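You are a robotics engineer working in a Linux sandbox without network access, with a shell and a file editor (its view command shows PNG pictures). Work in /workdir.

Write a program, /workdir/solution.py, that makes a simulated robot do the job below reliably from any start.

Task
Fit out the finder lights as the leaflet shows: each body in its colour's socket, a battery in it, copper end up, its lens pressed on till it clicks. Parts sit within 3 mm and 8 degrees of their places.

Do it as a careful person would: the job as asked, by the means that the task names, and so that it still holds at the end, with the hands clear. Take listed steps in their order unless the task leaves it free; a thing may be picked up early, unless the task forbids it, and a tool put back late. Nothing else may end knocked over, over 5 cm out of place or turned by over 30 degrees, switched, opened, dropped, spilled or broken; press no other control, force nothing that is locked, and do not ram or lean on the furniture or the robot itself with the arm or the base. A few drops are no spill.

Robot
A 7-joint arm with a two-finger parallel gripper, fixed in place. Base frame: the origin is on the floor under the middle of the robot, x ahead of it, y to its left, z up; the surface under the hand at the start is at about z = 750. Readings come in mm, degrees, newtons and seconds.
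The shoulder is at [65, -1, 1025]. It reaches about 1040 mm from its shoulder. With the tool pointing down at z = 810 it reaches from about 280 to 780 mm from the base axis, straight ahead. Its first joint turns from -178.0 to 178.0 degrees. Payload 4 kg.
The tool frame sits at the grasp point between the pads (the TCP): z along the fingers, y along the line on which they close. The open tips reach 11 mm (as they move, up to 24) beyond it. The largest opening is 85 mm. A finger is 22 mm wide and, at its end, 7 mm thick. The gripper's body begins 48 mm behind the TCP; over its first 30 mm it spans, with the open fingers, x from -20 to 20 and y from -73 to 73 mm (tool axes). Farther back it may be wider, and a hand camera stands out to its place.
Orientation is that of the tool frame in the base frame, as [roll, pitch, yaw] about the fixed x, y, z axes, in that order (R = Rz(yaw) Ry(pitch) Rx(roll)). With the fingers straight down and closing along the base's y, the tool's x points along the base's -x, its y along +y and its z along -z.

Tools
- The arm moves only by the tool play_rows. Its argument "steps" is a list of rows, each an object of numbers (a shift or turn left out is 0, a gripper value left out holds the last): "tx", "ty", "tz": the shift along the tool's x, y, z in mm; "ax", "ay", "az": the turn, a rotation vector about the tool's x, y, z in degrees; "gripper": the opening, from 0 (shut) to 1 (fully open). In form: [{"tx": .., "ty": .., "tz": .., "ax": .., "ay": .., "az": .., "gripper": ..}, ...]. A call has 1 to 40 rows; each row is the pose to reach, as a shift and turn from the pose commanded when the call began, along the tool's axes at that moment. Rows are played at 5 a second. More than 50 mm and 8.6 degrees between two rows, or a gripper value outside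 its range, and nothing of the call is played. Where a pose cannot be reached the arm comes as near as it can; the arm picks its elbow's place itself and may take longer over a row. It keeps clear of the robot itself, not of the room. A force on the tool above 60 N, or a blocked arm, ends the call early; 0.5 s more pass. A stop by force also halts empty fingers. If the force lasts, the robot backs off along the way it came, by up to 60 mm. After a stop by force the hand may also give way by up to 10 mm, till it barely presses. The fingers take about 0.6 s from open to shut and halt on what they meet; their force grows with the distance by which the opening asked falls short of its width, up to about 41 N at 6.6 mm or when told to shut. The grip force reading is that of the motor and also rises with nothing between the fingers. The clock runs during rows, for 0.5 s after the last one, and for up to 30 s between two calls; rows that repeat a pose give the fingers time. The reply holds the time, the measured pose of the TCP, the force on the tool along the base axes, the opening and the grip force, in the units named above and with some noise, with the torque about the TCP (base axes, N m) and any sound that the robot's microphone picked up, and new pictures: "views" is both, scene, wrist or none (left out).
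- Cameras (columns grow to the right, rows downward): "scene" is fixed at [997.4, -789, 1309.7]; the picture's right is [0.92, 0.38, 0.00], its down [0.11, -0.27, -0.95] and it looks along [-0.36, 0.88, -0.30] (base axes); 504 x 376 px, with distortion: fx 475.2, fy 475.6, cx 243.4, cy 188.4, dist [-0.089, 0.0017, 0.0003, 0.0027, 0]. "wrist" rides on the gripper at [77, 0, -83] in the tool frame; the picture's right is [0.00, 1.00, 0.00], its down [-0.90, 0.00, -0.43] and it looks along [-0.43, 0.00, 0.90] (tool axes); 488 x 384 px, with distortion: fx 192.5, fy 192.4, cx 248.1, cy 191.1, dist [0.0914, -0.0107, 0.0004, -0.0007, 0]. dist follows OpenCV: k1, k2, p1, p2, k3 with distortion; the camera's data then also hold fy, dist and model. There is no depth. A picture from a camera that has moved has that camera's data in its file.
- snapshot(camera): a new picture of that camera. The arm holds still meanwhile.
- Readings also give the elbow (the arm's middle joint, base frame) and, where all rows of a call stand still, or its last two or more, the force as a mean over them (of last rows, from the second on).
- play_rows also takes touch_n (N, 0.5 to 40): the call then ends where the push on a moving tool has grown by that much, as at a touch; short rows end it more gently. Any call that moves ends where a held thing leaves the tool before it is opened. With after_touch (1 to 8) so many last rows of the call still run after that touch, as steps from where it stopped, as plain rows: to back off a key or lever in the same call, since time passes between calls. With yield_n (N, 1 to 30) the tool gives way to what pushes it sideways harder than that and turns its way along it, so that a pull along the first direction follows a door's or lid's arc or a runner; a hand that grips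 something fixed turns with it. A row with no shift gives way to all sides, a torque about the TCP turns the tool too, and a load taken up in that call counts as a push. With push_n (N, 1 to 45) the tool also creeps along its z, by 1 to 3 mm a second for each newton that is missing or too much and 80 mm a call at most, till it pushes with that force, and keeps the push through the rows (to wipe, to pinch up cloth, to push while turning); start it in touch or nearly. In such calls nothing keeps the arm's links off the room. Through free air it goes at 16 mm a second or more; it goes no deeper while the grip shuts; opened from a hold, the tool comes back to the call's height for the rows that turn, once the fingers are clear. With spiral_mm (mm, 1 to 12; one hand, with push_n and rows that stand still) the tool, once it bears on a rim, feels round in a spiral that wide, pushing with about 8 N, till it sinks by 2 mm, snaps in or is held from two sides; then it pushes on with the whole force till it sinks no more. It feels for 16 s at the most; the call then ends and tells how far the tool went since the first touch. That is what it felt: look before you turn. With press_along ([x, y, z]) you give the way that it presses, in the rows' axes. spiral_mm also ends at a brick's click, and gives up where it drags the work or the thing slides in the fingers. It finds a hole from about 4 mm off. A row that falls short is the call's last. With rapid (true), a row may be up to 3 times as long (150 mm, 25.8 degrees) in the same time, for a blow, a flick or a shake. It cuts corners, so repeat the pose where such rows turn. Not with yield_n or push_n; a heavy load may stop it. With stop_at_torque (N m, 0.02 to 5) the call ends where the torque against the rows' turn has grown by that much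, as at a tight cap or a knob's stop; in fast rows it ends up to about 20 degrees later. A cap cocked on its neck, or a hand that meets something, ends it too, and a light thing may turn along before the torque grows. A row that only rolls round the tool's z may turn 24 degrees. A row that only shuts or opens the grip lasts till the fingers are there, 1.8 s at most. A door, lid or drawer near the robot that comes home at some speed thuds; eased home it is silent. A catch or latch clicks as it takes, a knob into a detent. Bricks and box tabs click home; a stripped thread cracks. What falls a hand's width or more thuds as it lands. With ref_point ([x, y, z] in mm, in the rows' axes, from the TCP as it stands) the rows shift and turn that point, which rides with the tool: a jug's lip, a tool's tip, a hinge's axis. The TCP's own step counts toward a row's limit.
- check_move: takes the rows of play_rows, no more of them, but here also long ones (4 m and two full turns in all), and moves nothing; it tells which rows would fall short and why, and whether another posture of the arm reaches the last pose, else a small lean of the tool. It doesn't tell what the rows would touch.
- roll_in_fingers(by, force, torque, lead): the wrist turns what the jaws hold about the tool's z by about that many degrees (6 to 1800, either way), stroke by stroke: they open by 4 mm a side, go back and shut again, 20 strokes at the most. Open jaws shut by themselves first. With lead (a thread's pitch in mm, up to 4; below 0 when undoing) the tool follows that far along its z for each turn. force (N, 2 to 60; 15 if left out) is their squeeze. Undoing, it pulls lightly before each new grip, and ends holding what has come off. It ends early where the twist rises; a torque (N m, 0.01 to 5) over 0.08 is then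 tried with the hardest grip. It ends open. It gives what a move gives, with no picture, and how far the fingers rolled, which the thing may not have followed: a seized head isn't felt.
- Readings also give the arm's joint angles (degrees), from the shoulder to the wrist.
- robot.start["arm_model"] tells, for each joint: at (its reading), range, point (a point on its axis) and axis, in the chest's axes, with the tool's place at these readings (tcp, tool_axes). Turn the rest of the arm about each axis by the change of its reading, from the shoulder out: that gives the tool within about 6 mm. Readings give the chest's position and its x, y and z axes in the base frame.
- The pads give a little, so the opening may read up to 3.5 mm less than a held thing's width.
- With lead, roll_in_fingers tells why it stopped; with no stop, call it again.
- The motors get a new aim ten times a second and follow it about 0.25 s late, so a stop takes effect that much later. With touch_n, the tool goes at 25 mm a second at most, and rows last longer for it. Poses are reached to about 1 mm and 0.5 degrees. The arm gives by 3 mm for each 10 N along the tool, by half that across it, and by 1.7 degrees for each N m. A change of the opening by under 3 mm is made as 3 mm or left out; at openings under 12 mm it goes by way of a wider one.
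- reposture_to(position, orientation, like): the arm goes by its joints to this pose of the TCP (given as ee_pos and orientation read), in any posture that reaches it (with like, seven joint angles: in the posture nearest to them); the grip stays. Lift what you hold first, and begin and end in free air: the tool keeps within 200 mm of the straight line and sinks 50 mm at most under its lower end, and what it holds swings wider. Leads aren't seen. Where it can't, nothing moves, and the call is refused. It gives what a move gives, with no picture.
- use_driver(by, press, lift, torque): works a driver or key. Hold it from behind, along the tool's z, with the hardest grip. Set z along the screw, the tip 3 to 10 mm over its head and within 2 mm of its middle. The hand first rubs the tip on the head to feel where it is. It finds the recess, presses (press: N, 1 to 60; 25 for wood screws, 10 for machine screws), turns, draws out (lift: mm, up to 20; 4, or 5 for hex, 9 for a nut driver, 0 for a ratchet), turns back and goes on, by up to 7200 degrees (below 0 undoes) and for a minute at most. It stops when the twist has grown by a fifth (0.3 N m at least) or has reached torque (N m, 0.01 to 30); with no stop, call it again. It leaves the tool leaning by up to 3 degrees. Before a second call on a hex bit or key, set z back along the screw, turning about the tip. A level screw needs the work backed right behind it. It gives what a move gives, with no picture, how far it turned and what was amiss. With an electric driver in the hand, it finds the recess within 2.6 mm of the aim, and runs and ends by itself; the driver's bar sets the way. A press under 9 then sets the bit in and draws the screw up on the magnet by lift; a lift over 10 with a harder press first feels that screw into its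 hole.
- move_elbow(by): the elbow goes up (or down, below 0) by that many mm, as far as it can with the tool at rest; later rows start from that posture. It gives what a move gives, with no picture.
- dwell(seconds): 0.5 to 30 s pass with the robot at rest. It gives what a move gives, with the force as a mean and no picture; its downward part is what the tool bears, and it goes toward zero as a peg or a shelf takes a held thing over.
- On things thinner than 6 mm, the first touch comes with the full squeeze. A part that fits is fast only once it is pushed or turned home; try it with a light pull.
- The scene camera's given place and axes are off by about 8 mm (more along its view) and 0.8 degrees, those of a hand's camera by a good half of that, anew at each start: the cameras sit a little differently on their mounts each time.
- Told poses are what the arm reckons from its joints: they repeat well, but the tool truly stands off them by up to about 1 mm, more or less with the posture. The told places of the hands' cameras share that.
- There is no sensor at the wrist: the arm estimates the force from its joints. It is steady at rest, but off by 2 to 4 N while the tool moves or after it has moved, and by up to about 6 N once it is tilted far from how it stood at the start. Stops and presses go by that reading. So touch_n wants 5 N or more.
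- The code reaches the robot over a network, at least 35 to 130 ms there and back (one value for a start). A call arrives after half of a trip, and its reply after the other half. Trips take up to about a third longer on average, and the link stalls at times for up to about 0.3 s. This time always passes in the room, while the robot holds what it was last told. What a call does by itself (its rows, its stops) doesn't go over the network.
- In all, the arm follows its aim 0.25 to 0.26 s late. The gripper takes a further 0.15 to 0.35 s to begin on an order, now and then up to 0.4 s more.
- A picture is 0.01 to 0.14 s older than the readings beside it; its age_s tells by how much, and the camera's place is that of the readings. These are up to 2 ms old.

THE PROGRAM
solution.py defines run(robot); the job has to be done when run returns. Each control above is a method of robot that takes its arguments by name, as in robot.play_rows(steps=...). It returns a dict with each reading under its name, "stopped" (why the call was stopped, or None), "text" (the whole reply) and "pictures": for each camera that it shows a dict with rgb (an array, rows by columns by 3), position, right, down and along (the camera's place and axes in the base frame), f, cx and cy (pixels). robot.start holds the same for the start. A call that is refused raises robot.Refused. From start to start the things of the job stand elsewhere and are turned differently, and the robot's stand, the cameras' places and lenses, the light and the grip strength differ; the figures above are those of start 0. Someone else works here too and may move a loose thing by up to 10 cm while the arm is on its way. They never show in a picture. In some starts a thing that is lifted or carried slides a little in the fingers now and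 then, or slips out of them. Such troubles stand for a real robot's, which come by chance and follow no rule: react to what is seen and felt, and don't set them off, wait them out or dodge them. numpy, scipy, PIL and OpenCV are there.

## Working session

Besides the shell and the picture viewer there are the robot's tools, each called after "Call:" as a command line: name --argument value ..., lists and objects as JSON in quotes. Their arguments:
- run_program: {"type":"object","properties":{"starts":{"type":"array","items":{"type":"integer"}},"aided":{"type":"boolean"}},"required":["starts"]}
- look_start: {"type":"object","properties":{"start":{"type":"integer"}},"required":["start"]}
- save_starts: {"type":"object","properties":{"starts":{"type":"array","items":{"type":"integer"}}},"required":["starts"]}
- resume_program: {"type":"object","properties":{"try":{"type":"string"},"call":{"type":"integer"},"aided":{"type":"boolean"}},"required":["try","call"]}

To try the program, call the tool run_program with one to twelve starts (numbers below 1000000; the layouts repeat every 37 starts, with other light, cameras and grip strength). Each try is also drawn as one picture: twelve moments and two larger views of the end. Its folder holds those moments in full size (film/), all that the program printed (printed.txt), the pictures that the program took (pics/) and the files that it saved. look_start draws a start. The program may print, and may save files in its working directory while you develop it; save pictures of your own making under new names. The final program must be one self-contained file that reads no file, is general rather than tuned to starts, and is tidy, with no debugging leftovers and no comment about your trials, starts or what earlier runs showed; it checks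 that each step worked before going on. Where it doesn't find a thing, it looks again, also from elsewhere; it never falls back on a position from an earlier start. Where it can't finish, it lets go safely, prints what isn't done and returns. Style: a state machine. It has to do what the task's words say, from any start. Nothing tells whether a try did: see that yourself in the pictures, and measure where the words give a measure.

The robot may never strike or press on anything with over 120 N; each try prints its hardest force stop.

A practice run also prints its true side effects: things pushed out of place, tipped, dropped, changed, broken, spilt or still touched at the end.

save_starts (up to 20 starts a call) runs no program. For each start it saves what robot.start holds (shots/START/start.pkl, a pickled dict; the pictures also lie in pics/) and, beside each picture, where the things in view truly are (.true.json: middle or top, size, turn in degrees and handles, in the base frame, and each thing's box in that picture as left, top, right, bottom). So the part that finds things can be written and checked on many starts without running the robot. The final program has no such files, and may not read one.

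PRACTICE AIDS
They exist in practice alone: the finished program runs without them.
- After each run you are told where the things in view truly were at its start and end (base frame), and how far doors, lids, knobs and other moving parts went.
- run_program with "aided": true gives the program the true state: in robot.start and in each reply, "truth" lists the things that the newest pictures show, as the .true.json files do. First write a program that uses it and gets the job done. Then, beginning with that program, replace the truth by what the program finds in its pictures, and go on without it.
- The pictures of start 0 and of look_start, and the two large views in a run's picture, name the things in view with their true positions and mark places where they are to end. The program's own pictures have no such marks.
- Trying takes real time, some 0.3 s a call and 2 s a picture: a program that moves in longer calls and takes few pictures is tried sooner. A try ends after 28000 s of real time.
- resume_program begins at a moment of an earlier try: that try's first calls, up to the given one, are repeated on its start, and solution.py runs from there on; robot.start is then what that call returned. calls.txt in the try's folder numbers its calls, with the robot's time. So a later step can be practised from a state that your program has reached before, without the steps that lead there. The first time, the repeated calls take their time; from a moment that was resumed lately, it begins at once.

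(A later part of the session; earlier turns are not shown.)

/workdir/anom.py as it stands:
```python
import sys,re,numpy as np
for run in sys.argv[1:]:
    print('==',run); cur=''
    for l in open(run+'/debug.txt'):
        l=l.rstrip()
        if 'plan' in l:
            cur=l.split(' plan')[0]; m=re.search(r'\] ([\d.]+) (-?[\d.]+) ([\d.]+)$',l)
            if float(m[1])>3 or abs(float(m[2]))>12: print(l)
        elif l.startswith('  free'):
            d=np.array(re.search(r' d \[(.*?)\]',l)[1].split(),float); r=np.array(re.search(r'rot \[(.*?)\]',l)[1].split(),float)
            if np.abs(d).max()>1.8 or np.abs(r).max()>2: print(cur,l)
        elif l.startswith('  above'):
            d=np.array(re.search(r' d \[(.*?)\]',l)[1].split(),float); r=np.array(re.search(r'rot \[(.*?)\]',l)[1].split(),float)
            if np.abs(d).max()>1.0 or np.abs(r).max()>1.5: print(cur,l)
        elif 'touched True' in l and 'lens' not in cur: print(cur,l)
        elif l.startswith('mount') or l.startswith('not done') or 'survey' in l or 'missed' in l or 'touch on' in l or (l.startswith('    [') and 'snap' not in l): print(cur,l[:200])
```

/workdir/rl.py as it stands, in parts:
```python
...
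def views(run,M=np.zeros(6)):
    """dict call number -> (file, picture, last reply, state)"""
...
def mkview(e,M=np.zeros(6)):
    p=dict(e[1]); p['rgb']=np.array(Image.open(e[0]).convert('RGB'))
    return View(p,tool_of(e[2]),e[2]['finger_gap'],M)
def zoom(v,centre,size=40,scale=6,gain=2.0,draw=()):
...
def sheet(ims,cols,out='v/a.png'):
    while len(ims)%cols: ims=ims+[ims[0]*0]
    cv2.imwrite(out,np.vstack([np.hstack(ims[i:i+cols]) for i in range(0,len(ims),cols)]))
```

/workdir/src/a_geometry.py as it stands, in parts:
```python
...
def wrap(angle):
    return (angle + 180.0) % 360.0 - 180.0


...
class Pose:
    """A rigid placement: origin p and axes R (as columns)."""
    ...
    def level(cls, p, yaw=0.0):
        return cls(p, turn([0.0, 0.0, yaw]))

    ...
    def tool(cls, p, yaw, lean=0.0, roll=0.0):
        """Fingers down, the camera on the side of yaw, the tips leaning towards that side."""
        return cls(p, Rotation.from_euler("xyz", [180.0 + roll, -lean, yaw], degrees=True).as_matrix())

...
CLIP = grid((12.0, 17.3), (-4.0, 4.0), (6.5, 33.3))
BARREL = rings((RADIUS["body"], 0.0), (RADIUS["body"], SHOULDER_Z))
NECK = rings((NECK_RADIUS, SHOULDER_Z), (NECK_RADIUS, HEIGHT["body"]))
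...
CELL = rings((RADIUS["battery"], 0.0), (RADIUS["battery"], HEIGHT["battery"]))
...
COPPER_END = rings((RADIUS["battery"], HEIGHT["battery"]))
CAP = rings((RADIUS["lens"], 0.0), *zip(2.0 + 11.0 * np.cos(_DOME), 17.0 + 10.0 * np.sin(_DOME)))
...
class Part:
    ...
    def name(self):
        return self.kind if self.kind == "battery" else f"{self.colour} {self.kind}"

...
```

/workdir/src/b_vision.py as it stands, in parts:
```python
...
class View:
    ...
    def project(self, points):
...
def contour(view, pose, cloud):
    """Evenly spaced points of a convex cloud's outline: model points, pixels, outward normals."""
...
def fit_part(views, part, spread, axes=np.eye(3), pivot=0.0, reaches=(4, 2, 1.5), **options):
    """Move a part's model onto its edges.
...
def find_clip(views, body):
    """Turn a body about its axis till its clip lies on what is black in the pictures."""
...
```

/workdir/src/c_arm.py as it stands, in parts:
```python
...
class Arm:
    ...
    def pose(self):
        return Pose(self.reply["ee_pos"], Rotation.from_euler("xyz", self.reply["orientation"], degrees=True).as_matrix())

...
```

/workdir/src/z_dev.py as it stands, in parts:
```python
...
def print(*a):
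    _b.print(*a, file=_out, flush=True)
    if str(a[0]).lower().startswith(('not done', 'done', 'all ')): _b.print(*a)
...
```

Call:
run_program --starts '[2,13,35,8,9,11,12,14,15,16,18,19]' --aided true

```text
start 2: the program ran to its end; ended at 165 s after 110 calls; force stops 0; side effects: none; picture: runs/009_start2/film.png
truly, at the start (base frame, mm): red light body middle [652.0, 359.0, 774.0], turned -55.0 degrees; battery middle [588.0, 238.0, 778.0], turned 0.0 degrees; yellow light body middle [590.0, 326.0, 774.0], turned -140.0 degrees; battery middle [588.0, 194.0, 778.0], turned 0.0 degrees; green light body middle [713.0, 390.0, 774.0], turned -10.0 degrees; battery middle [588.0, 150.0, 778.0], turned 0.0 degrees; blue light body middle [590.0, 387.0, 774.0], turned -110.0 degrees; battery middle [588.0, 106.0, 778.0], turned 0.0 degrees; purple light body middle [713.0, 325.0, 774.0], turned -165.0 degrees; battery middle [588.0, 62.0, 778.0], turned 0.0 degrees; red lens middle [588.0, -28.0, 767.0], turned 0.0 degrees; yellow lens middle [712.0, -88.0, 767.0], turned 0.0 degrees; green lens middle [588.0, -88.0, 767.0], turned 0.0 degrees; blue lens middle [650.0, -58.0, 767.0], turned 0.0 degrees; purple lens middle [712.0, -28.0, 767.0], turned 0.0 degrees
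truly, at the end (base frame, mm): red light body middle [705.0, 246.0, 786.0], turned -90.0 degrees; battery middle [588.0, 238.0, 778.0], turned 0.0 degrees; yellow light body middle [705.0, 198.0, 786.0], turned -90.0 degrees; battery middle [588.0, 194.0, 778.0], turned 0.0 degrees; green light body middle [705.0, 149.0, 786.0], turned -91.0 degrees; battery middle [588.0, 150.0, 778.0], turned 0.0 degrees; blue light body middle [705.0, 102.0, 786.0], turned -90.0 degrees; battery middle [588.0, 106.0, 778.0], turned 0.0 degrees; purple light body middle [713.0, 325.0, 774.0], turned -165.0 degrees; battery middle [588.0, 62.0, 778.0], turned 0.0 degrees; red lens middle [588.0, -28.0, 767.0], turned 0.0 degrees; yellow lens middle [712.0, -88.0, 767.0], turned 0.0 degrees; green lens middle [588.0, -88.0, 767.0], turned 0.0 degrees; blue lens middle [650.0, -58.0, 767.0], turned 0.0 degrees; purple lens middle [712.0, -28.0, 767.0], turned 0.0 degrees; kit tray middle [650.0, 150.0, 760.0], turned -90.0 degrees
truly, parts that move: pen button slides from 0 (shut) to 5 (open) mm: -0 at the start, -0 to -0 on the way, -0 at the end
not done: too many attempts to pick the purple body for the purple light

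start 13: the program ran to its end; ended at 173 s after 112 calls; force stops 0; side effects: none; picture: runs/009_start13/film.png
truly, at the start (base frame, mm): red light body middle [171.0, 680.0, 774.0], turned -10.0 degrees; battery middle [212.0, 549.0, 778.0], turned 45.0 degrees; yellow light body middle [151.0, 612.0, 774.0], turned -95.0 degrees; battery middle [243.0, 518.0, 778.0], turned 45.0 degrees; green light body middle [192.0, 745.0, 774.0], turned 35.0 degrees; battery middle [274.0, 487.0, 778.0], turned 45.0 degrees; blue light body middle [108.0, 656.0, 774.0], turned -65.0 degrees; battery middle [305.0, 455.0, 778.0], turned 45.0 degrees; purple light body middle [238.0, 699.0, 774.0], turned -120.0 degrees; battery middle [336.0, 424.0, 778.0], turned 45.0 degrees; red lens middle [400.0, 361.0, 767.0], turned 45.0 degrees; yellow lens middle [530.0, 406.0, 767.0], turned 45.0 degrees; green lens middle [443.0, 318.0, 767.0], turned 45.0 degrees; blue lens middle [465.0, 383.0, 767.0], turned 45.0 degrees; purple lens middle [488.0, 449.0, 767.0], turned 45.0 degrees
truly, at the end (base frame, mm): red light body middle [289.0, 637.0, 786.0], turned -45.0 degrees; battery middle [212.0, 549.0, 778.0], turned 45.0 degrees; yellow light body middle [323.0, 604.0, 786.0], turned -45.0 degrees; battery middle [243.0, 518.0, 778.0], turned 45.0 degrees; green light body middle [357.0, 569.0, 786.0], turned -45.0 degrees; battery middle [274.0, 487.0, 778.0], turned 45.0 degrees; blue light body middle [390.0, 536.0, 786.0], turned -45.0 degrees; battery middle [305.0, 456.0, 778.0], turned 45.0 degrees; purple light body middle [238.0, 699.0, 774.0], turned -120.0 degrees; battery middle [336.0, 424.0, 778.0], turned 45.0 degrees;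 red lens middle [400.0, 361.0, 767.0], turned 45.0 degrees; yellow lens middle [530.0, 406.0, 767.0], turned 45.0 degrees; green lens middle [443.0, 318.0, 767.0], turned 45.0 degrees; blue lens middle [465.0, 383.0, 767.0], turned 45.0 degrees; purple lens middle [488.0, 449.0, 767.0], turned 45.0 degrees; kit tray middle [318.0, 530.0, 760.0], turned -45.0 degrees
truly, parts that move: pen button slides from 0 (shut) to 5 (open) mm: -0 at the start, -0 to -0 on the way, -0 at the end
not done: too many attempts to pick the purple body for the purple light

start 35: the program ran to its end; ended at 194 s after 127 calls; force stops 0; side effects: none; picture: runs/009_start35/film.png
truly, at the start (base frame, mm): red light body middle [136.0, 715.0, 774.0], turned -10.0 degrees; battery middle [177.0, 584.0, 778.0], turned 45.0 degrees; yellow light body middle [115.0, 648.0, 774.0], turned -95.0 degrees; battery middle [208.0, 553.0, 778.0], turned 45.0 degrees; green light body middle [157.0, 780.0, 774.0], turned 35.0 degrees; battery middle [239.0, 522.0, 778.0], turned 45.0 degrees; blue light body middle [73.0, 691.0, 774.0], turned -65.0 degrees; battery middle [270.0, 491.0, 778.0], turned 45.0 degrees; purple light body middle [203.0, 734.0, 774.0], turned -120.0 degrees; battery middle [301.0, 460.0, 778.0], turned 45.0 degrees; red lens middle [365.0, 396.0, 767.0], turned 45.0 degrees; yellow lens middle [495.0, 441.0, 767.0], turned 45.0 degrees; green lens middle [407.0, 354.0, 767.0], turned 45.0 degrees; blue lens middle [430.0, 419.0, 767.0], turned 45.0 degrees; purple lens middle [452.0, 484.0, 767.0], turned 45.0 degrees; kit tray middle [283.0, 566.0, 760.0], turned -45.0 degrees
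truly, at the end (base frame, mm): red light body middle [254.0, 673.0, 786.0], turned -44.0 degrees; battery middle [177.0, 584.0, 778.0], turned 45.0 degrees; yellow light body middle [287.0, 638.0, 786.0], turned -45.0 degrees; battery middle [208.0, 553.0, 778.0], turned 45.0 degrees; green light body middle [322.0, 605.0, 786.0], turned -44.0 degrees; battery middle [239.0, 522.0, 778.0], turned 45.0 degrees; blue light body middle [356.0, 571.0, 786.0], turned -44.0 degrees; battery middle [270.0, 491.0, 778.0], turned 45.0 degrees; purple light body middle [420.0, 552.0, 795.0], turned -57.0 degrees; battery middle [301.0, 460.0, 778.0], turned 45.0 degrees; red lens middle [365.0, 396.0, 767.0], turned 45.0 degrees; yellow lens middle [495.0, 442.0, 767.0], turned 45.0 degrees; green lens middle [407.0, 354.0, 767.0], turned 45.0 degrees; blue lens middle [430.0, 419.0, 767.0], turned 45.0 degrees; purple lens middle [452.0, 484.0, 767.0], turned 45.0 degrees; kit tray middle [283.0, 566.0, 760.0], turned -45.0 degrees
truly, parts that move: pen button slides from 0 (shut) to 5 (open) mm: -0 at the start, -0 to -0 on the way, -0 at the end
not done: too many attempts to fit the purple body of the purple light

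start 8: the program ran to its end; ended at 370 s after 244 calls; force stops 0; side effects: none; picture: runs/009_start8/film.png
truly, at the start (base frame, mm): red light body middle [65.0, 645.0, 774.0], turned -10.0 degrees; battery middle [106.0, 513.0, 778.0], turned 45.0 degrees; yellow light body middle [45.0, 577.0, 774.0], turned -95.0 degrees; battery middle [137.0, 482.0, 778.0], turned 45.0 degrees; green light body middle [86.0, 709.0, 774.0], turned 35.0 degrees; battery middle [168.0, 451.0, 778.0], turned 45.0 degrees; blue light body middle [2.0, 620.0, 774.0], turned -65.0 degrees; battery middle [199.0, 420.0, 778.0], turned 45.0 degrees; purple light body middle [132.0, 663.0, 774.0], turned -120.0 degrees; battery middle [230.0, 389.0, 778.0], turned 45.0 degrees; red lens middle [294.0, 325.0, 767.0], turned 45.0 degrees; yellow lens middle [424.0, 371.0, 767.0], turned 45.0 degrees; green lens middle [336.0, 283.0, 767.0], turned 45.0 degrees; blue lens middle [359.0, 348.0, 767.0], turned 45.0 degrees; purple lens middle [382.0, 413.0, 767.0], turned 45.0 degrees; kit tray middle [212.0, 495.0, 760.0], turned -45.0 degrees
truly, at the end (base frame, mm): red light body middle [184.0, 604.0, 786.0], turned -43.0 degrees; yellow light body middle [217.0, 570.0, 786.0], turned -42.0 degrees; green light body middle [251.0, 536.0, 786.0], turned -44.0 degrees; blue light body middle [285.0, 502.0, 786.0], turned -45.0 degrees; purple light body middle [320.0, 468.0, 786.0], turned -40.0 degrees; red lens middle [182.0, 602.0, 815.0], turned 46.0 degrees; yellow lens middle [215.0, 568.0, 815.0], turned 105.0 degrees; green lens middle [249.0, 534.0, 815.0], turned 1.0 degrees; blue lens middle [283.0, 501.0, 815.0], turned 46.0 degrees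; purple lens middle [318.0, 466.0, 815.0], turned 45.0 degrees; kit tray middle [212.0, 496.0, 760.0], turned -45.0 degrees; charging dock middle [249.0, 534.0, 769.0], turned -45.0 degrees; pen button middle [462.0, 439.0, 755.0], slid to -0.0 (shut 0.0, open 5.0); ballpoint pen middle [496.0, 499.0, 755.0], turned -28.0 degrees; full paper roll middle [378.0, 708.0, 778.0], turned 105.0 degrees; lid release button middle [491.0, 703.0, 798.0], slid to -0.0 (shut 0.0, open 3.0)
truly, parts that move: pen button slides from 0 (shut) to 5 (open) mm: -0 at the start, -0 to -0 on the way, -0 at the end; lid release button slides from 0 (shut) to 3 (open) mm: -0 at the start, -0 to -0 on the way, -0 at the end

start 9: the program ran to its end; ended at 383 s after 252 calls; force stops 0; side effects: none; picture: runs/009_start9/film.png
truly, at the start (base frame, mm): red light body middle [502.0, 459.0, 774.0], turned -55.0 degrees; battery middle [438.0, 338.0, 778.0], turned 0.0 degrees; yellow light body middle [440.0, 426.0, 774.0], turned -140.0 degrees; battery middle [438.0, 294.0, 778.0], turned 0.0 degrees; green light body middle [563.0, 490.0, 774.0], turned -10.0 degrees; battery middle [438.0, 250.0, 778.0], turned 0.0 degrees; blue light body middle [440.0, 487.0, 774.0], turned -110.0 degrees; battery middle [438.0, 206.0, 778.0], turned 0.0 degrees; purple light body middle [563.0, 425.0, 774.0], turned -165.0 degrees; battery middle [438.0, 162.0, 778.0], turned 0.0 degrees; red lens middle [438.0, 72.0, 767.0], turned 0.0 degrees; yellow lens middle [562.0, 12.0, 767.0], turned 0.0 degrees; green lens middle [438.0, 12.0, 767.0], turned 0.0 degrees; blue lens middle [500.0, 42.0, 767.0], turned 0.0 degrees; purple lens middle [562.0, 72.0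, 767.0], turned 0.0 degrees; ballpoint pen middle [704.0, 52.0, 755.0], turned -73.0 degrees
truly, at the end (base frame, mm): red light body middle [556.0, 347.0, 786.0], turned -90.0 degrees; yellow light body middle [556.0, 299.0, 786.0], turned -89.0 degrees; green light body middle [557.0, 251.0, 786.0], turned -88.0 degrees; blue light body middle [557.0, 202.0, 786.0], turned -91.0 degrees; purple light body middle [557.0, 155.0, 786.0], turned -89.0 degrees; red lens middle [554.0, 347.0, 815.0], turned 0.0 degrees; yellow lens middle [554.0, 299.0, 815.0], turned 46.0 degrees; green lens middle [554.0, 251.0, 815.0], turned 45.0 degrees; blue lens middle [554.0, 203.0, 815.0], turned 0.0 degrees; purple lens middle [554.0, 155.0, 815.0], turned 0.0 degrees; charging dock middle [553.0, 251.0, 769.0], turned -90.0 degrees; kit tray middle [501.0, 250.0, 760.0], turned -90.0 degrees; pen button middle [637.0, 33.0, 755.0], slid to -0.0 (shut 0.0, open 5.0); ballpoint pen middle [704.0, 52.0, 755.0], turned -73.0 degrees; full paper roll middle [768.0, 283.0, 778.0], turned 60.0 degrees; label printer middle [843.0, 152.0, 775.0], turned -80.0 degrees
truly, parts that move: pen button slides from 0 (shut) to 5 (open) mm: -0 at the start, -0 to -0 on the way, -0 at the end

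start 11: the program ran to its end; ended at 362 s after 248 calls; force stops 0; side effects: none; picture: runs/009_start11/film.png
truly, at the start (base frame, mm): red light body middle [136.0, 645.0, 774.0], turned -10.0 degrees; battery middle [177.0, 513.0, 778.0], turned 45.0 degrees; yellow light body middle [115.0, 577.0, 774.0], turned -95.0 degrees; battery middle [208.0, 482.0, 778.0], turned 45.0 degrees; green light body middle [157.0, 709.0, 774.0], turned 35.0 degrees; battery middle [239.0, 451.0, 778.0], turned 45.0 degrees; blue light body middle [73.0, 621.0, 774.0], turned -65.0 degrees; battery middle [270.0, 420.0, 778.0], turned 45.0 degrees; purple light body middle [203.0, 664.0, 774.0], turned -120.0 degrees; battery middle [301.0, 389.0, 778.0], turned 45.0 degrees; red lens middle [365.0, 325.0, 767.0], turned 45.0 degrees; yellow lens middle [495.0, 371.0, 767.0], turned 45.0 degrees; green lens middle [407.0, 283.0, 767.0], turned 45.0 degrees; blue lens middle [430.0, 348.0, 767.0], turned 45.0 degrees; purple lens middle [452.0, 413.0, 767.0], turned 45.0 degrees; kit tray middle [283.0, 495.0, 760.0], turned -45.0 degrees
truly, at the end (base frame, mm): red light body middle [254.0, 604.0, 786.0], turned -46.0 degrees; yellow light body middle [288.0, 570.0, 786.0], turned -44.0 degrees; green light body middle [322.0, 536.0, 786.0], turned -43.0 degrees; blue light body middle [356.0, 502.0, 786.0], turned -45.0 degrees; purple light body middle [390.0, 468.0, 786.0], turned -46.0 degrees; red lens middle [252.0, 602.0, 815.0], turned 45.0 degrees; yellow lens middle [287.0, 568.0, 815.0], turned 90.0 degrees; green lens middle [320.0, 534.0, 815.0], turned 90.0 degrees; blue lens middle [354.0, 500.0, 815.0], turned 45.0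 degrees; purple lens middle [388.0, 467.0, 815.0], turned 45.0 degrees; kit tray middle [283.0, 496.0, 760.0], turned -45.0 degrees; charging dock middle [320.0, 534.0, 769.0], turned -45.0 degrees; pen button middle [533.0, 439.0, 755.0], slid to -0.0 (shut 0.0, open 5.0); ballpoint pen middle [567.0, 499.0, 755.0], turned -28.0 degrees; full paper roll middle [449.0, 708.0, 778.0], turned 105.0 degrees; label printer middle [594.0, 668.0, 775.0], turned -35.0 degrees
truly, parts that move: pen button slides from 0 (shut) to 5 (open) mm: -0 at the start, -0 to -0 on the way, -0 at the end

start 12: the program ran to its end; ended at 357 s after 243 calls; force stops 0; side effects: none; picture: runs/009_start12/film.png
truly, at the start (base frame, mm): red light body middle [136.0, 574.0, 774.0], turned -10.0 degrees; battery middle [177.0, 443.0, 778.0], turned 45.0 degrees; yellow light body middle [115.0, 506.0, 774.0], turned -95.0 degrees; battery middle [208.0, 412.0, 778.0], turned 45.0 degrees; green light body middle [157.0, 639.0, 774.0], turned 35.0 degrees; battery middle [239.0, 381.0, 778.0], turned 45.0 degrees; blue light body middle [73.0, 550.0, 774.0], turned -65.0 degrees; battery middle [270.0, 349.0, 778.0], turned 45.0 degrees; purple light body middle [203.0, 593.0, 774.0], turned -120.0 degrees; battery middle [301.0, 318.0, 778.0], turned 45.0 degrees; red lens middle [365.0, 255.0, 767.0], turned 45.0 degrees; yellow lens middle [495.0, 300.0, 767.0], turned 45.0 degrees; green lens middle [407.0, 212.0, 767.0], turned 45.0 degrees; blue lens middle [430.0, 277.0, 767.0], turned 45.0 degrees; purple lens middle [452.0, 342.0, 767.0], turned 45.0 degrees; charging dock middle [319.0, 461.0, 769.0], turned -45.0 degrees
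truly, at the end (base frame, mm): red light body middle [255.0, 533.0, 786.0], turned -44.0 degrees; yellow light body middle [288.0, 499.0, 786.0], turned -46.0 degrees; green light body middle [323.0, 465.0, 786.0], turned -45.0 degrees; blue light body middle [357.0, 431.0, 786.0], turned -47.0 degrees; purple light body middle [391.0, 397.0, 786.0], turned -46.0 degrees; red lens middle [253.0, 531.0, 815.0], turned 45.0 degrees; yellow lens middle [287.0, 497.0, 815.0], turned 0.0 degrees; green lens middle [321.0, 463.0, 815.0], turned 0.0 degrees; blue lens middle [355.0, 429.0, 815.0], turned 45.0 degrees; purple lens middle [389.0, 396.0, 815.0], turned 45.0 degrees; kit tray middle [283.0, 425.0, 760.0], turned -45.0 degrees; charging dock middle [320.0, 463.0, 769.0], turned -45.0 degrees; pen button middle [533.0, 368.0, 755.0], slid to -0.0 (shut 0.0, open 5.0); full paper roll middle [449.0, 637.0, 778.0], turned 105.0 degrees; ballpoint pen middle [567.0, 428.0, 755.0], turned -28.0 degrees; label printer middle [594.0, 598.0, 775.0], turned -35.0 degrees
truly, parts that move: pen button slides from 0 (shut) to 5 (open) mm: -0 at the start, -0 to -0 on the way, -0 at the end

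start 14: the program ran to its end; ended at 350 s after 246 calls; force stops 0; side effects: none; picture: runs/009_start14/film.png
truly, at the start (base frame, mm): red light body middle [101.0, 609.0, 774.0], turned -10.0 degrees; battery middle [141.0, 478.0, 778.0], turned 45.0 degrees; yellow light body middle [80.0, 541.0, 774.0], turned -95.0 degrees; battery middle [173.0, 447.0, 778.0], turned 45.0 degrees; green light body middle [122.0, 674.0, 774.0], turned 35.0 degrees; battery middle [204.0, 416.0, 778.0], turned 45.0 degrees; blue light body middle [38.0, 585.0, 774.0], turned -65.0 degrees; battery middle [235.0, 385.0, 778.0], turned 45.0 degrees; purple light body middle [168.0, 628.0, 774.0], turned -120.0 degrees; battery middle [266.0, 354.0, 778.0], turned 45.0 degrees; red lens middle [330.0, 290.0, 767.0], turned 45.0 degrees; yellow lens middle [460.0, 335.0, 767.0], turned 45.0 degrees; green lens middle [372.0, 247.0, 767.0], turned 45.0 degrees; blue lens middle [395.0, 313.0, 767.0], turned 45.0 degrees; purple lens middle [417.0, 378.0, 767.0], turned 45.0 degrees; ballpoint pen middle [532.0, 463.0, 755.0], turned -28.0 degrees
truly, at the end (base frame, mm): red light body middle [220.0, 568.0, 786.0], turned -45.0 degrees; yellow light body middle [254.0, 534.0, 786.0], turned -46.0 degrees; green light body middle [287.0, 500.0, 786.0], turned -45.0 degrees; blue light body middle [321.0, 466.0, 786.0], turned -42.0 degrees; purple light body middle [356.0, 432.0, 786.0], turned -47.0 degrees; red lens middle [218.0, 566.0, 815.0], turned 44.0 degrees; yellow lens middle [252.0, 532.0, 815.0], turned 14.0 degrees; green lens middle [286.0, 498.0, 815.0], turned 104.0 degrees; blue lens middle [320.0, 464.0, 815.0], turned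 45.0 degrees; purple lens middle [354.0, 430.0, 815.0], turned 44.0 degrees; charging dock middle [285.0, 498.0, 769.0], turned -45.0 degrees; kit tray middle [248.0, 460.0, 760.0], turned -45.0 degrees; pen button middle [498.0, 403.0, 755.0], slid to -0.0 (shut 0.0, open 5.0); full paper roll middle [414.0, 672.0, 778.0], turned 105.0 degrees; ballpoint pen middle [532.0, 463.0, 755.0], turned -28.0 degrees; lid release button middle [527.0, 668.0, 798.0], slid to -0.0 (shut 0.0, open 3.0)
truly, parts that move: pen button slides from 0 (shut) to 5 (open) mm: -0 at the start, -0 to -0 on the way, -0 at the end; lid release button slides from 0 (shut) to 3 (open) mm: -0 at the start, -0 to -0 on the way, -0 at the end

start 15: the program ran to its end; ended at 359 s after 242 calls; force stops 0; side effects: none; picture: runs/009_start15/film.png
truly, at the start (base frame, mm): red light body middle [136.0, 645.0, 774.0], turned -10.0 degrees; battery middle [177.0, 513.0, 778.0], turned 45.0 degrees; yellow light body middle [115.0, 577.0, 774.0], turned -95.0 degrees; battery middle [208.0, 482.0, 778.0], turned 45.0 degrees; green light body middle [157.0, 709.0, 774.0], turned 35.0 degrees; battery middle [239.0, 451.0, 778.0], turned 45.0 degrees; blue light body middle [73.0, 621.0, 774.0], turned -65.0 degrees; battery middle [270.0, 420.0, 778.0], turned 45.0 degrees; purple light body middle [203.0, 664.0, 774.0], turned -120.0 degrees; battery middle [301.0, 389.0, 778.0], turned 45.0 degrees; red lens middle [365.0, 325.0, 767.0], turned 45.0 degrees; yellow lens middle [495.0, 371.0, 767.0], turned 45.0 degrees; green lens middle [407.0, 283.0, 767.0], turned 45.0 degrees; blue lens middle [430.0, 348.0, 767.0], turned 45.0 degrees; purple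 lens middle [452.0, 413.0, 767.0], turned 45.0 degrees; kit tray middle [283.0, 495.0, 760.0], turned -45.0 degrees
truly, at the end (base frame, mm): red light body middle [254.0, 604.0, 786.0], turned -45.0 degrees; yellow light body middle [288.0, 569.0, 786.0], turned -45.0 degrees; green light body middle [322.0, 536.0, 786.0], turned -44.0 degrees; blue light body middle [356.0, 502.0, 786.0], turned -45.0 degrees; purple light body middle [390.0, 468.0, 786.0], turned -44.0 degrees; red lens middle [252.0, 602.0, 815.0], turned 45.0 degrees; yellow lens middle [286.0, 567.0, 815.0], turned 0.0 degrees; green lens middle [320.0, 534.0, 815.0], turned -15.0 degrees; blue lens middle [354.0, 500.0, 815.0], turned 45.0 degrees; purple lens middle [388.0, 466.0, 815.0], turned 45.0 degrees; kit tray middle [283.0, 496.0, 760.0], turned -45.0 degrees; charging dock middle [320.0, 533.0, 769.0], turned -45.0 degrees; pen button middle [533.0, 439.0, 755.0], slid to -0.0 (shut 0.0, open 5.0); full paper roll middle [449.0, 708.0, 778.0], turned 105.0 degrees; ballpoint pen middle [567.0, 499.0, 755.0], turned -28.0 degrees; lid release button middle [562.0, 703.0, 798.0], slid to -0.0 (shut 0.0, open 3.0)
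truly, parts that move: pen button slides from 0 (shut) to 5 (open) mm: -0 at the start, -0 to -0 on the way, -0 at the end; lid release button slides from 0 (shut) to 3 (open) mm: -0 at the start, -0 to -0 on the way, -0 at the end

start 16: the program ran to its end; ended at 365 s after 242 calls; force stops 0; side effects: none; picture: runs/009_start16/film.png
truly, at the start (base frame, mm): red light body middle [136.0, 645.0, 774.0], turned -10.0 degrees; battery middle [177.0, 513.0, 778.0], turned 45.0 degrees; yellow light body middle [115.0, 577.0, 774.0], turned -95.0 degrees; battery middle [208.0, 482.0, 778.0], turned 45.0 degrees; green light body middle [157.0, 709.0, 774.0], turned 35.0 degrees; battery middle [239.0, 451.0, 778.0], turned 45.0 degrees; blue light body middle [73.0, 621.0, 774.0], turned -65.0 degrees; battery middle [270.0, 420.0, 778.0], turned 45.0 degrees; purple light body middle [203.0, 664.0, 774.0], turned -120.0 degrees; battery middle [301.0, 389.0, 778.0], turned 45.0 degrees; red lens middle [365.0, 325.0, 767.0], turned 45.0 degrees; yellow lens middle [495.0, 371.0, 767.0], turned 45.0 degrees; green lens middle [407.0, 283.0, 767.0], turned 45.0 degrees; blue lens middle [430.0, 348.0, 767.0], turned 45.0 degrees; purple lens middle [452.0, 413.0, 767.0], turned 45.0 degrees; kit tray middle [283.0, 495.0, 760.0], turned -45.0 degrees
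truly, at the end (base frame, mm): red light body middle [254.0, 604.0, 786.0], turned -44.0 degrees; yellow light body middle [288.0, 570.0, 786.0], turned -45.0 degrees; green light body middle [322.0, 536.0, 786.0], turned -45.0 degrees; blue light body middle [356.0, 502.0, 786.0], turned -48.0 degrees; purple light body middle [390.0, 468.0, 786.0], turned -46.0 degrees; red lens middle [252.0, 602.0, 815.0], turned 45.0 degrees; yellow lens middle [286.0, 568.0, 815.0], turned 90.0 degrees; green lens middle [320.0, 534.0, 815.0], turned -15.0 degrees; blue lens middle [354.0, 500.0, 815.0], turned 44.0 degrees; purple lens middle [388.0, 466.0, 815.0], turned 45.0 degrees; kit tray middle [283.0, 496.0, 760.0], turned -45.0 degrees; charging dock middle [320.0, 533.0, 769.0], turned -45.0 degrees; pen button middle [533.0, 439.0, 755.0], slid to -0.0 (shut 0.0, open 5.0); full paper roll middle [449.0, 708.0, 778.0], turned 105.0 degrees; ballpoint pen middle [567.0, 499.0, 755.0], turned -28.0 degrees; label printer middle [594.0, 668.0, 775.0], turned -35.0 degrees
truly, parts that move: pen button slides from 0 (shut) to 5 (open) mm: -0 at the start, -0 to -0 on the way, -0 at the end

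start 18: the program ran to its end; ended at 160 s after 105 calls; force stops 0; side effects: none; picture: runs/009_start18/film.png
truly, at the start (base frame, mm): red light body middle [652.0, 359.0, 774.0], turned -55.0 degrees; battery middle [588.0, 238.0, 778.0], turned 0.0 degrees; yellow light body middle [590.0, 326.0, 774.0], turned -140.0 degrees; battery middle [588.0, 194.0, 778.0], turned 0.0 degrees; green light body middle [712.0, 390.0, 774.0], turned -10.0 degrees; battery middle [588.0, 150.0, 778.0], turned 0.0 degrees; blue light body middle [590.0, 387.0, 774.0], turned -110.0 degrees; battery middle [588.0, 106.0, 778.0], turned 0.0 degrees; purple light body middle [713.0, 326.0, 774.0], turned -165.0 degrees; battery middle [588.0, 62.0, 778.0], turned 0.0 degrees; red lens middle [588.0, -28.0, 767.0], turned 0.0 degrees; yellow lens middle [712.0, -88.0, 767.0], turned 0.0 degrees; green lens middle [588.0, -88.0, 767.0], turned 0.0 degrees; blue lens middle [650.0, -58.0, 767.0], turned 0.0 degrees; purple lens middle [712.0, -28.0, 767.0], turned 0.0 degrees; kit tray middle [650.0, 150.0, 760.0], turned -90.0 degrees
truly, at the end (base frame, mm): red light body middle [705.0, 246.0, 786.0], turned -90.0 degrees; battery middle [588.0, 238.0, 778.0], turned 0.0 degrees; yellow light body middle [705.0, 199.0, 786.0], turned -90.0 degrees; battery middle [588.0, 194.0, 778.0], turned 0.0 degrees; green light body middle [705.0, 151.0, 786.0], turned -92.0 degrees; battery middle [588.0, 150.0, 778.0], turned 0.0 degrees; blue light body middle [705.0, 103.0, 786.0], turned -89.0 degrees; battery middle [588.0, 106.0, 778.0], turned 0.0 degrees; purple light body middle [713.0, 326.0, 774.0], turned -165.0 degrees; battery middle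 [588.0, 62.0, 778.0], turned 0.0 degrees; red lens middle [588.0, -28.0, 767.0], turned 0.0 degrees; yellow lens middle [712.0, -88.0, 767.0], turned 0.0 degrees; green lens middle [588.0, -88.0, 767.0], turned 0.0 degrees; blue lens middle [650.0, -58.0, 767.0], turned 0.0 degrees; purple lens middle [712.0, -28.0, 767.0], turned 0.0 degrees; kit tray middle [650.0, 150.0, 760.0], turned -90.0 degrees
truly, parts that move: pen button slides from 0 (shut) to 5 (open) mm: -0 at the start, -0 to -0 on the way, -0 at the end
not done: too many attempts to pick the purple body for the purple light

start 19: the program ran to its end; ended at 165 s after 109 calls; force stops 0; side effects: none; picture: runs/009_start19/film.png
truly, at the start (base frame, mm): red light body middle [242.0, 680.0, 774.0], turned -10.0 degrees; battery middle [283.0, 549.0, 778.0], turned 45.0 degrees; yellow light body middle [222.0, 612.0, 774.0], turned -95.0 degrees; battery middle [314.0, 518.0, 778.0], turned 45.0 degrees; green light body middle [263.0, 745.0, 774.0], turned 35.0 degrees; battery middle [345.0, 486.0, 778.0], turned 45.0 degrees; blue light body middle [179.0, 656.0, 774.0], turned -65.0 degrees; battery middle [376.0, 455.0, 778.0], turned 45.0 degrees; purple light body middle [309.0, 699.0, 774.0], turned -120.0 degrees; battery middle [407.0, 424.0, 778.0], turned 45.0 degrees; red lens middle [471.0, 361.0, 767.0], turned 45.0 degrees; yellow lens middle [601.0, 406.0, 767.0], turned 45.0 degrees; green lens middle [513.0, 318.0, 767.0], turned 45.0 degrees; blue lens middle [536.0, 383.0, 767.0], turned 45.0 degrees; purple lens middle [559.0, 448.0, 767.0], turned 45.0 degrees; kit tray middle [389.0, 530.0, 760.0], turned -45.0 degrees
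truly, at the end (base frame, mm): red light body middle [360.0, 637.0, 786.0], turned -45.0 degrees; battery middle [283.0, 549.0, 778.0], turned 45.0 degrees; yellow light body middle [394.0, 603.0, 786.0], turned -46.0 degrees; battery middle [314.0, 518.0, 778.0], turned 45.0 degrees; green light body middle [428.0, 569.0, 786.0], turned -44.0 degrees; battery middle [345.0, 487.0, 778.0], turned 45.0 degrees; blue light body middle [462.0, 535.0, 786.0], turned -45.0 degrees; battery middle [376.0, 455.0, 778.0], turned 45.0 degrees; purple light body middle [253.0, 721.0, 774.0], turned -105.0 degrees; battery middle [407.0, 424.0, 778.0], turned 45.0 degrees; red lens middle [471.0, 361.0, 767.0], turned 45.0 degrees; yellow lens middle [601.0, 406.0, 767.0], turned 45.0 degrees; green lens middle [513.0, 318.0, 767.0], turned 45.0 degrees; blue lens middle [536.0, 383.0, 767.0], turned 45.0 degrees; purple lens middle [559.0, 448.0, 767.0], turned 45.0 degrees; kit tray middle [389.0, 530.0, 760.0], turned -45.0 degrees
truly, parts that move: pen button slides from 0 (shut) to 5 (open) mm: -0 at the start, -0 to -0 on the way, -0 at the end
not done: too many attempts to pick the purple body for the purple light
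```

```bash
cd /workdir && python3 anom.py runs/009_* | grep -v "red body plan\|mount\|\] survey$" | cut -c1-190 | head -60; grep -A12 "purple body plan" runs/009_start2/debug.txt | head -14 | cut -c1-200; grep -A22 "purple body plan" runs/009_start35/debug.txt | head -24 | cut -c1-200
```

```text
== runs/009_start11
green body plan (68.84829968163339, 5) seen [157.7 706.3 753.2] 1.2 145.6 0.74
battery   above foot [ 1.88 -0.11 54.16] d [ 1.27 -0.23  0.05] dtop [ 1.15 -0.15  0.05] rot [ 0.1  0.2 -0. ] 0.42 13.9
battery   above foot [ 1.79 -0.5  55.64] d [ 1.64 -0.2   0.06] dtop [ 1.49 -0.14  0.06] rot [ 0.1  0.3 -0. ] 0.44 13.9
== runs/009_start12
blue lens   free foot [ 0.87  0.23 21.95] d [ 0.49  0.08 -4.01] dtop [-0.2   0.07 -4.  ] rot [-0.   1.3  0. ] 1.0 25.5
== runs/009_start13
blue body plan (-155.93323179674175, 0) seen [105.  656.6 753.1] 0.3 -179.7 0.97
purple body plan (60.77669978931184, 5) seen [235.9 701.4 753. ] 0.5 24.6 0.6
purple body plan (5.380368336677321, 15) seen [235.4 700.9 752.9] 0.7 -23.6 0.74
purple body plan (61.80146463480946, 5) seen [235.7 701.7 752.9] 0.8 23.5 0.65
purple body plan (5.343815019301041, 15) seen [236.  701.3 753. ] 0.4 -23.4 0.71
purple body plan (61.915966571105265, 5) seen [235.8 701.6 753. ] 0.3 24.4 0.59
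purple body plan (6.341717952816792, 10) seen [235.8 701.4 752.9] 0.2 -25.1 0.69
purple body plan (61.25376783482277, 5) seen [235.7 701.4 752.9] 0.1 20.5 0.69
purple body plan (1.7335708561187815, 15) seen [235.6 701.4 752.9] 0.1 -20.6 0.76
purple body plan (61.15253592476854, 5) seen [235.7 701.7 752.9] 0.3 25.3 0.67
purple body plan (6.4912796578209875, 10) seen [236.1 701.4 753. ] 0.5 -24.6 0.76
purple body not done: too many attempts to pick the purple body for the purple light
== runs/009_start14
green body   free foot [ 0.37 -0.98 44.59] d [ 0.42 -2.11 -0.05] dtop [ 0.2  -2.2  -0.05] rot [-0.2  0.4 -0.8] 0.81 24.0
battery   free foot [-0.12 -0.59 56.19] d [-0.28  1.16  1.87] dtop [-1.08  0.76  1.88] rot [-0.8  1.5  0. ] 0.87 14.0
battery   free foot [-0.7  -1.19 56.74] d [-0.98  0.29  2.29] dtop [-1.4   0.07  2.3 ] rot [-0.4  0.8  0. ] 0.93 14.0
battery plan (44.2208297087437, 0) seen [203.4 417.3 756.6] 3.7 -0.0 0.58
yellow lens plan (-0.7920322498583587, 0) seen [460.2 337.2 754.6] 4.1 -0.0 0.93
== runs/009_start15
green body   free foot [-2.73  0.26 44.7 ] d [ 1.93 -1.41 -1.31] dtop [ 1.94 -1.43 -1.31] rot [ 0.  -0.  -0.5] 0.71 24.1
== runs/009_start16
yellow body   free foot [ 0.38 -1.53 41.22] d [ 0.06 -0.43 -3.4 ] dtop [ 1.36 -0.51 -3.36] rot [-0.2 -2.5  0.3] 0.92 24.0
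battery   free foot [-0.56 -1.65 56.03] d [-0.04  0.59  1.81] dtop [-0.77  0.33  1.82] rot [-0.5  1.4  0. ] 0.72 14.1
battery   free foot [-0.56 -1.79 56.41] d [-0.21  0.38  1.92] dtop [-0.93  0.14  1.93] rot [-0.5  1.4  0. ] 0.96 14.1
red lens   free foot [ 0.89 -1.21 24.27] d [ 1.2   0.06 -2.16] dtop [ 0.61  0.09 -2.15] rot [ 0.1  1.1 -0. ] 0.94 25.5
purple lens   above foot [ 0.29 -1.52 26.47] d [-1.04 -0.08 -0.08] dtop [-1.05 -0.05 -0.08] rot [ 0.1  0.  -0. ] 0.7 25.5
== runs/009_start18
red body   free foot [ 0.09 -0.68 42.65] d [ 0.65 -1.04 -2.  ] dtop [ 1.12 -0.91 -2.  ] rot [ 0.3 -0.9 -1.2] 0.95 24.0
green body plan (40.82099578887879, 10) seen [713.4 388.  752.6] 1.2 126.8 0.7
green body   free foot [-8.75  0.21 45.09] d [-0.48 -0.62 -0.97] dtop [ 0.38 -0.66 -0.73] rot [ 0.5 -1.7 -2.1] 0.57 24.0
purple body plan (18.7674523804409, 5) seen [713.  327.8 752.9] 1.2 19.1 0.64
purple body plan (-42.11095393856446, 15) seen [713.  328.4 752.8] 0.6 -20.9 0.74
purple body plan (17.037115493732955, 5) seen [712.9 328.  752.9] 0.4 23.5 0.61
purple body plan (-39.44858326229455, 15) seen [712.8 328.5 752.8] 0.5 -23.0 0.73
purple body plan (17.54043008526854, 5) seen [713.2 327.8 752.9] 0.8 15.5 0.64
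purple body plan (-46.91280930810789, 20) seen [713.5 328.7 752.8] 0.9 -16.8 0.63
purple body plan (16.286280028233676, 5) seen [713.1 328.  752.9] 0.8 26.2 0.63
purple body plan (-47.47192247351147, 20) seen [713.  328.7 752.8] 0.8 -26.4 0.63
purple body plan (16.172391078159535, 5) seen [713.  328.2 752.9] 0.5 26.7 0.62
purple body plan (-47.1362088283259, 20) seen [713.2 328.6 752.8] 0.5 -26.6 0.67
purple body not done: too many attempts to pick the purple body for the purple light
== runs/009_start19
purple body plan (59.25423165935686, 10) seen [306.5 699.4 754. ] 0.6 23.9 0.58
purple body plan (3.116650651023795, 20) seen [306.  699.5 754. ] 0.5 -23.6 0.68
purple body plan (59.49991165224296, 10) seen [306.2 699.3 754. ] 0.3 19.8 0.62
purple body plan (77.31414381850112, 10) seen [249.5 720.8 754. ] 0.3 17.9 0.71
purple body plan (15.172495245011515, 15) seen [249.5 721.  754. ] 0.2 -20.4 0.79
purple body plan (74.75714669576898, 10) seen [249.3 720.4 754. ] 0.6 16.4 0.71
purple body plan (11.193967406466873, 20) seen [249.5 720.8 754. ] 0.4 -16.6 0.75
purple body plan (74.55859388492108, 10) seen [249.3 720.5 754. ] 0.4 15.7 0.71
purple body plan (10.301629570454539, 20) seen [249.5 720.7 754. ] 0.3 -14.9 0.72
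purple body not done: too many attempts to pick the purple body for the purple light
== runs/009_start2
purple body plan (14.706642400606015, 5) seen [711.2 329.2 753.6] 1.0 15.0 0.63
[85] approach
purple body plan (-40.25729325882797, 15) seen [711.2 329.1 753.5] 0.1 -13.3 0.63
[87] approach
purple body plan (16.48494045187742, 5) seen [711.3 329.2 753.6] 0.1 14.9 0.65
[89] approach
purple body plan (-38.58318338958576, 15) seen [711.8 329.5 753.5] 0.6 -14.9 0.63
[91] approach
purple body plan (16.496687226391444, 5) seen [711.1 329.2 753.6] 0.7 15.4 0.6
[93] approach
purple body plan (-48.05551842592935, 20) seen [712.2 329.7 753.5] 1.1 -17.3 0.62
[95] approach
purple body plan (14.615398735040245, 5) seen [711.1 329.2 753.6] 1.1 19.3 0.6
[97] approach
purple body plan (59.54464697727928, 10) seen [200.9 734.6 753.8] 0.5 16.4 0.6
[84] approach
purple body plan (75.91873194364939, 10) seen [200.8 734.6 753.7] 0.1 10.5 0.62
  gripped foot [-5.31 -2.08 46.06] d [-0.1   0.76 -0.08] dtop [-0.09  0.77 -0.08] rot [-0.  -0.   0.1] 0.84 29.6
  free foot [-5.07 -2.73 46.42] d [ 0.24 -0.65  0.36] dtop [ 0.43 -0.67  0.4 ] rot [-0.1 -0.4  0.1] 0.87 29.6
dock [320.29 602.37 784.04] -45.22 1.0
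  above foot [-5.08 -3.11 46.33] d [-0.02 -0.39 -0.1 ] dtop [-0.13 -0.31 -0.12] rot [0.1 0.2 0.1] 0.85 29.6
  touched True left 13.3 side [0.3 0.5] [1.5, 0.6, -0.4]
  free foot [-4.99 -3.01 45.77] d [ 0.08 -0.28 -0.66] dtop [ 0.21 -0.28 -0.63] rot [-0.  -0.3  0.1] 0.87 29.6
dock [320.35 602.38 784.09] -45.18 1.0
  above foot [-5.29 -2.58 45.68] d [-0.3   0.43 -0.09] dtop [-0.32  0.46 -0.09] rot [0.  0.  0.2] 0.89 29.6
  touched True left 14.1 side [0.2 0.5] [-0.6, 1.3, -0.7]
  free foot [-5.23 -3.13 45.72] d [-0.24 -0.13 -0.05] dtop [-0.11 -0.12 -0.02] rot [-0.  -0.3  0.1] 0.86 29.6
dock [320.43 602.14 783.87] -45.17 1.0
  above foot [-5.37 -2.93 45.66] d [-0.13  0.21 -0.06] dtop [-0.13  0.28 -0.06] rot [ 0.1 -0.   0.2] 0.81 29.6
  touched True left 14.1 side [0.4 0.3] [0.5, -0.8, 1.2]
  free foot [-5.38 -2.85 45.58] d [-0.14  0.28 -0.14] dtop [-0.14  0.27 -0.14] rot [-0.1 -0.   0.3] 0.86 29.6
dock [320.36 602.3  784.03] -45.14 1.0
  above foot [-5.15 -2.95 45.6 ] d [ 0.23 -0.1   0.02] dtop [ 0.17 -0.03  0.01] rot [0.1 0.1 0.2] 0.86 29.6
  touched True left 14.3 side [0.3 0.6] [-1.3, 0.5, -1.2]
  free foot [-4.99 -2.87 45.45] d [ 0.39 -0.02 -0.13] dtop [ 0.4  -0.02 -0.12] rot [-0.  -0.   0.2] 0.87 29.6
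dock [320.25 602.41 784.09] -45.16 1.0
  above foot [-5.11 -3.01 45.4 ] d [-0.13 -0.14 -0.05] dtop [-0.17 -0.1  -0.06] rot [0.  0.1 0.2] 0.88 29.6
  touched True left 14.2 side [-0.   0.7] [-1.6, -0.7, 0.5]
```

```bash
cd /workdir && cat >> rl.py <<'EOF'
def mount_of(run):
    import re
    f=run+'/debug.txt' if os.path.exists(run+'/debug.txt') else run+'/printed.txt'
    m=re.findall(r'mount \[(.*?)\] \[(.*?)\] (\S+)',open(f).read())[-1]
    return np.array(m[0].split(),float),Pose.level(np.array(m[1].split(),float),float(m[2]))
def true_part(e,name,floor=None):
    for t in e[4] or []:
        if t['name']==name:
            yaw=t['yaw']+90; c=np.array(t['centre'])
            if 'body' in name: c=c-2.4*np.array([np.cos(np.radians(yaw)),np.sin(np.radians(yaw)),0])
            kind='body' if 'body' in name else 'lens' if 'lens' in name else 'battery'
            return Part(kind,name.split()[0],Pose.level([c[0],c[1],t['foot_top_z'][0] if floor is None else floor],yaw))
def drawpart(v,p,size=36,scale=5,gain=2.0):
    C={'body':(BARREL,NECK,CLIP),'lens':(CAP,),'battery':(COPPER_END,CELL)}[p.kind]
    return zoom(v,v.project(p.middle),size,scale,gain,[(contour(v,p.pose,c)[1][::2],col) for c,col in zip(C,((0,255,0),(255,255,0),(0,0,255)))])
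EOF
cat > t2.py <<'EOF'
exec(open('rl.py').read())
ims=[]
for run in ('runs/009_start2','runs/009_start13','runs/009_start19','runs/009_start35'):
    M,dock=mount_of(run); V=views(run)
    ns=[n for n in V if V[n][3]=='approach']
    ns=ns[-2:] 
    for n in ns:
        v=mkview(V[n],M); p=true_part(V[n],'purple light body',dock.p[2]-30)
        q=fit_part([v],p,(3,3,.1,.1,.1,.01)); 
        r=fit_part([v],find_clip([v],q),(5,5,.2,.1,.1,10))
        print(run,n,round(wrap(v.tool.yaw-p.pose.yaw)),q.pose.p-p.pose.p,round(q.score,2),'clip',wrap(find_clip([v],q).pose.yaw-p.pose.yaw).round(),wrap(r.pose.yaw-p.pose.yaw).round(),round(r.score,2))
        ims.append(drawpart(v,q,gain=255/np.percentile(v.value,90)))
sheet(ims,4)
EOF
python3 t2.py 2>&1 | tail; 
```

```text
Traceback (most recent call last):
  File "/workdir/t2.py", line 11, in <module>
    print(run,n,round(wrap(v.tool.yaw-p.pose.yaw)),q.pose.p-p.pose.p,round(q.score,2),'clip',wrap(find_clip([v],q).pose.yaw-p.pose.yaw).round(),wrap(r.pose.yaw-p.pose.yaw).round(),round(r.score,2))
                                                                                             ^^^^^^^^^^^^^^^^^^^^^^^^^^^^^^^^^^^^^^^^^^^^^^^^
AttributeError: 'float' object has no attribute 'round'
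```

```bash
cd /workdir && sed -i 's/wrap(find_clip(\[v\],q).pose.yaw-p.pose.yaw).round(),wrap(r.pose.yaw-p.pose.yaw).round()/round(wrap(find_clip([v],q).pose.yaw-p.pose.yaw)),round(wrap(r.pose.yaw-p.pose.yaw))/' t2.py && python3 t2.py
```

```text
runs/009_start2 108 89 [ 0.81  1.53 -0.01] 0.81 clip 0 -1 0.81
runs/009_start2 110 104 [-0.58  1.15 -0.  ] 1.0 clip 0 1 1.0
runs/009_start13 110 94 [-0.66  1.36 -0.01] 0.77 clip 0 -1 0.8
runs/009_start13 112 109 [-0.25  1.51 -0.  ] 1.0 clip 0 1 1.0
runs/009_start19 107 73 [-0.45 -0.1  -0.01] 0.88 clip 0 -1 0.89
runs/009_start19 109 88 [-0.85 -0.74  0.  ] 0.97 clip 5 3 0.94
runs/009_start35 83 90 [-0.23 -0.44  0.01] 0.79 clip 20 16 0.75
runs/009_start35 85 106 [-0.06 -0.57  0.01] 0.89 clip 25 27 0.83
```

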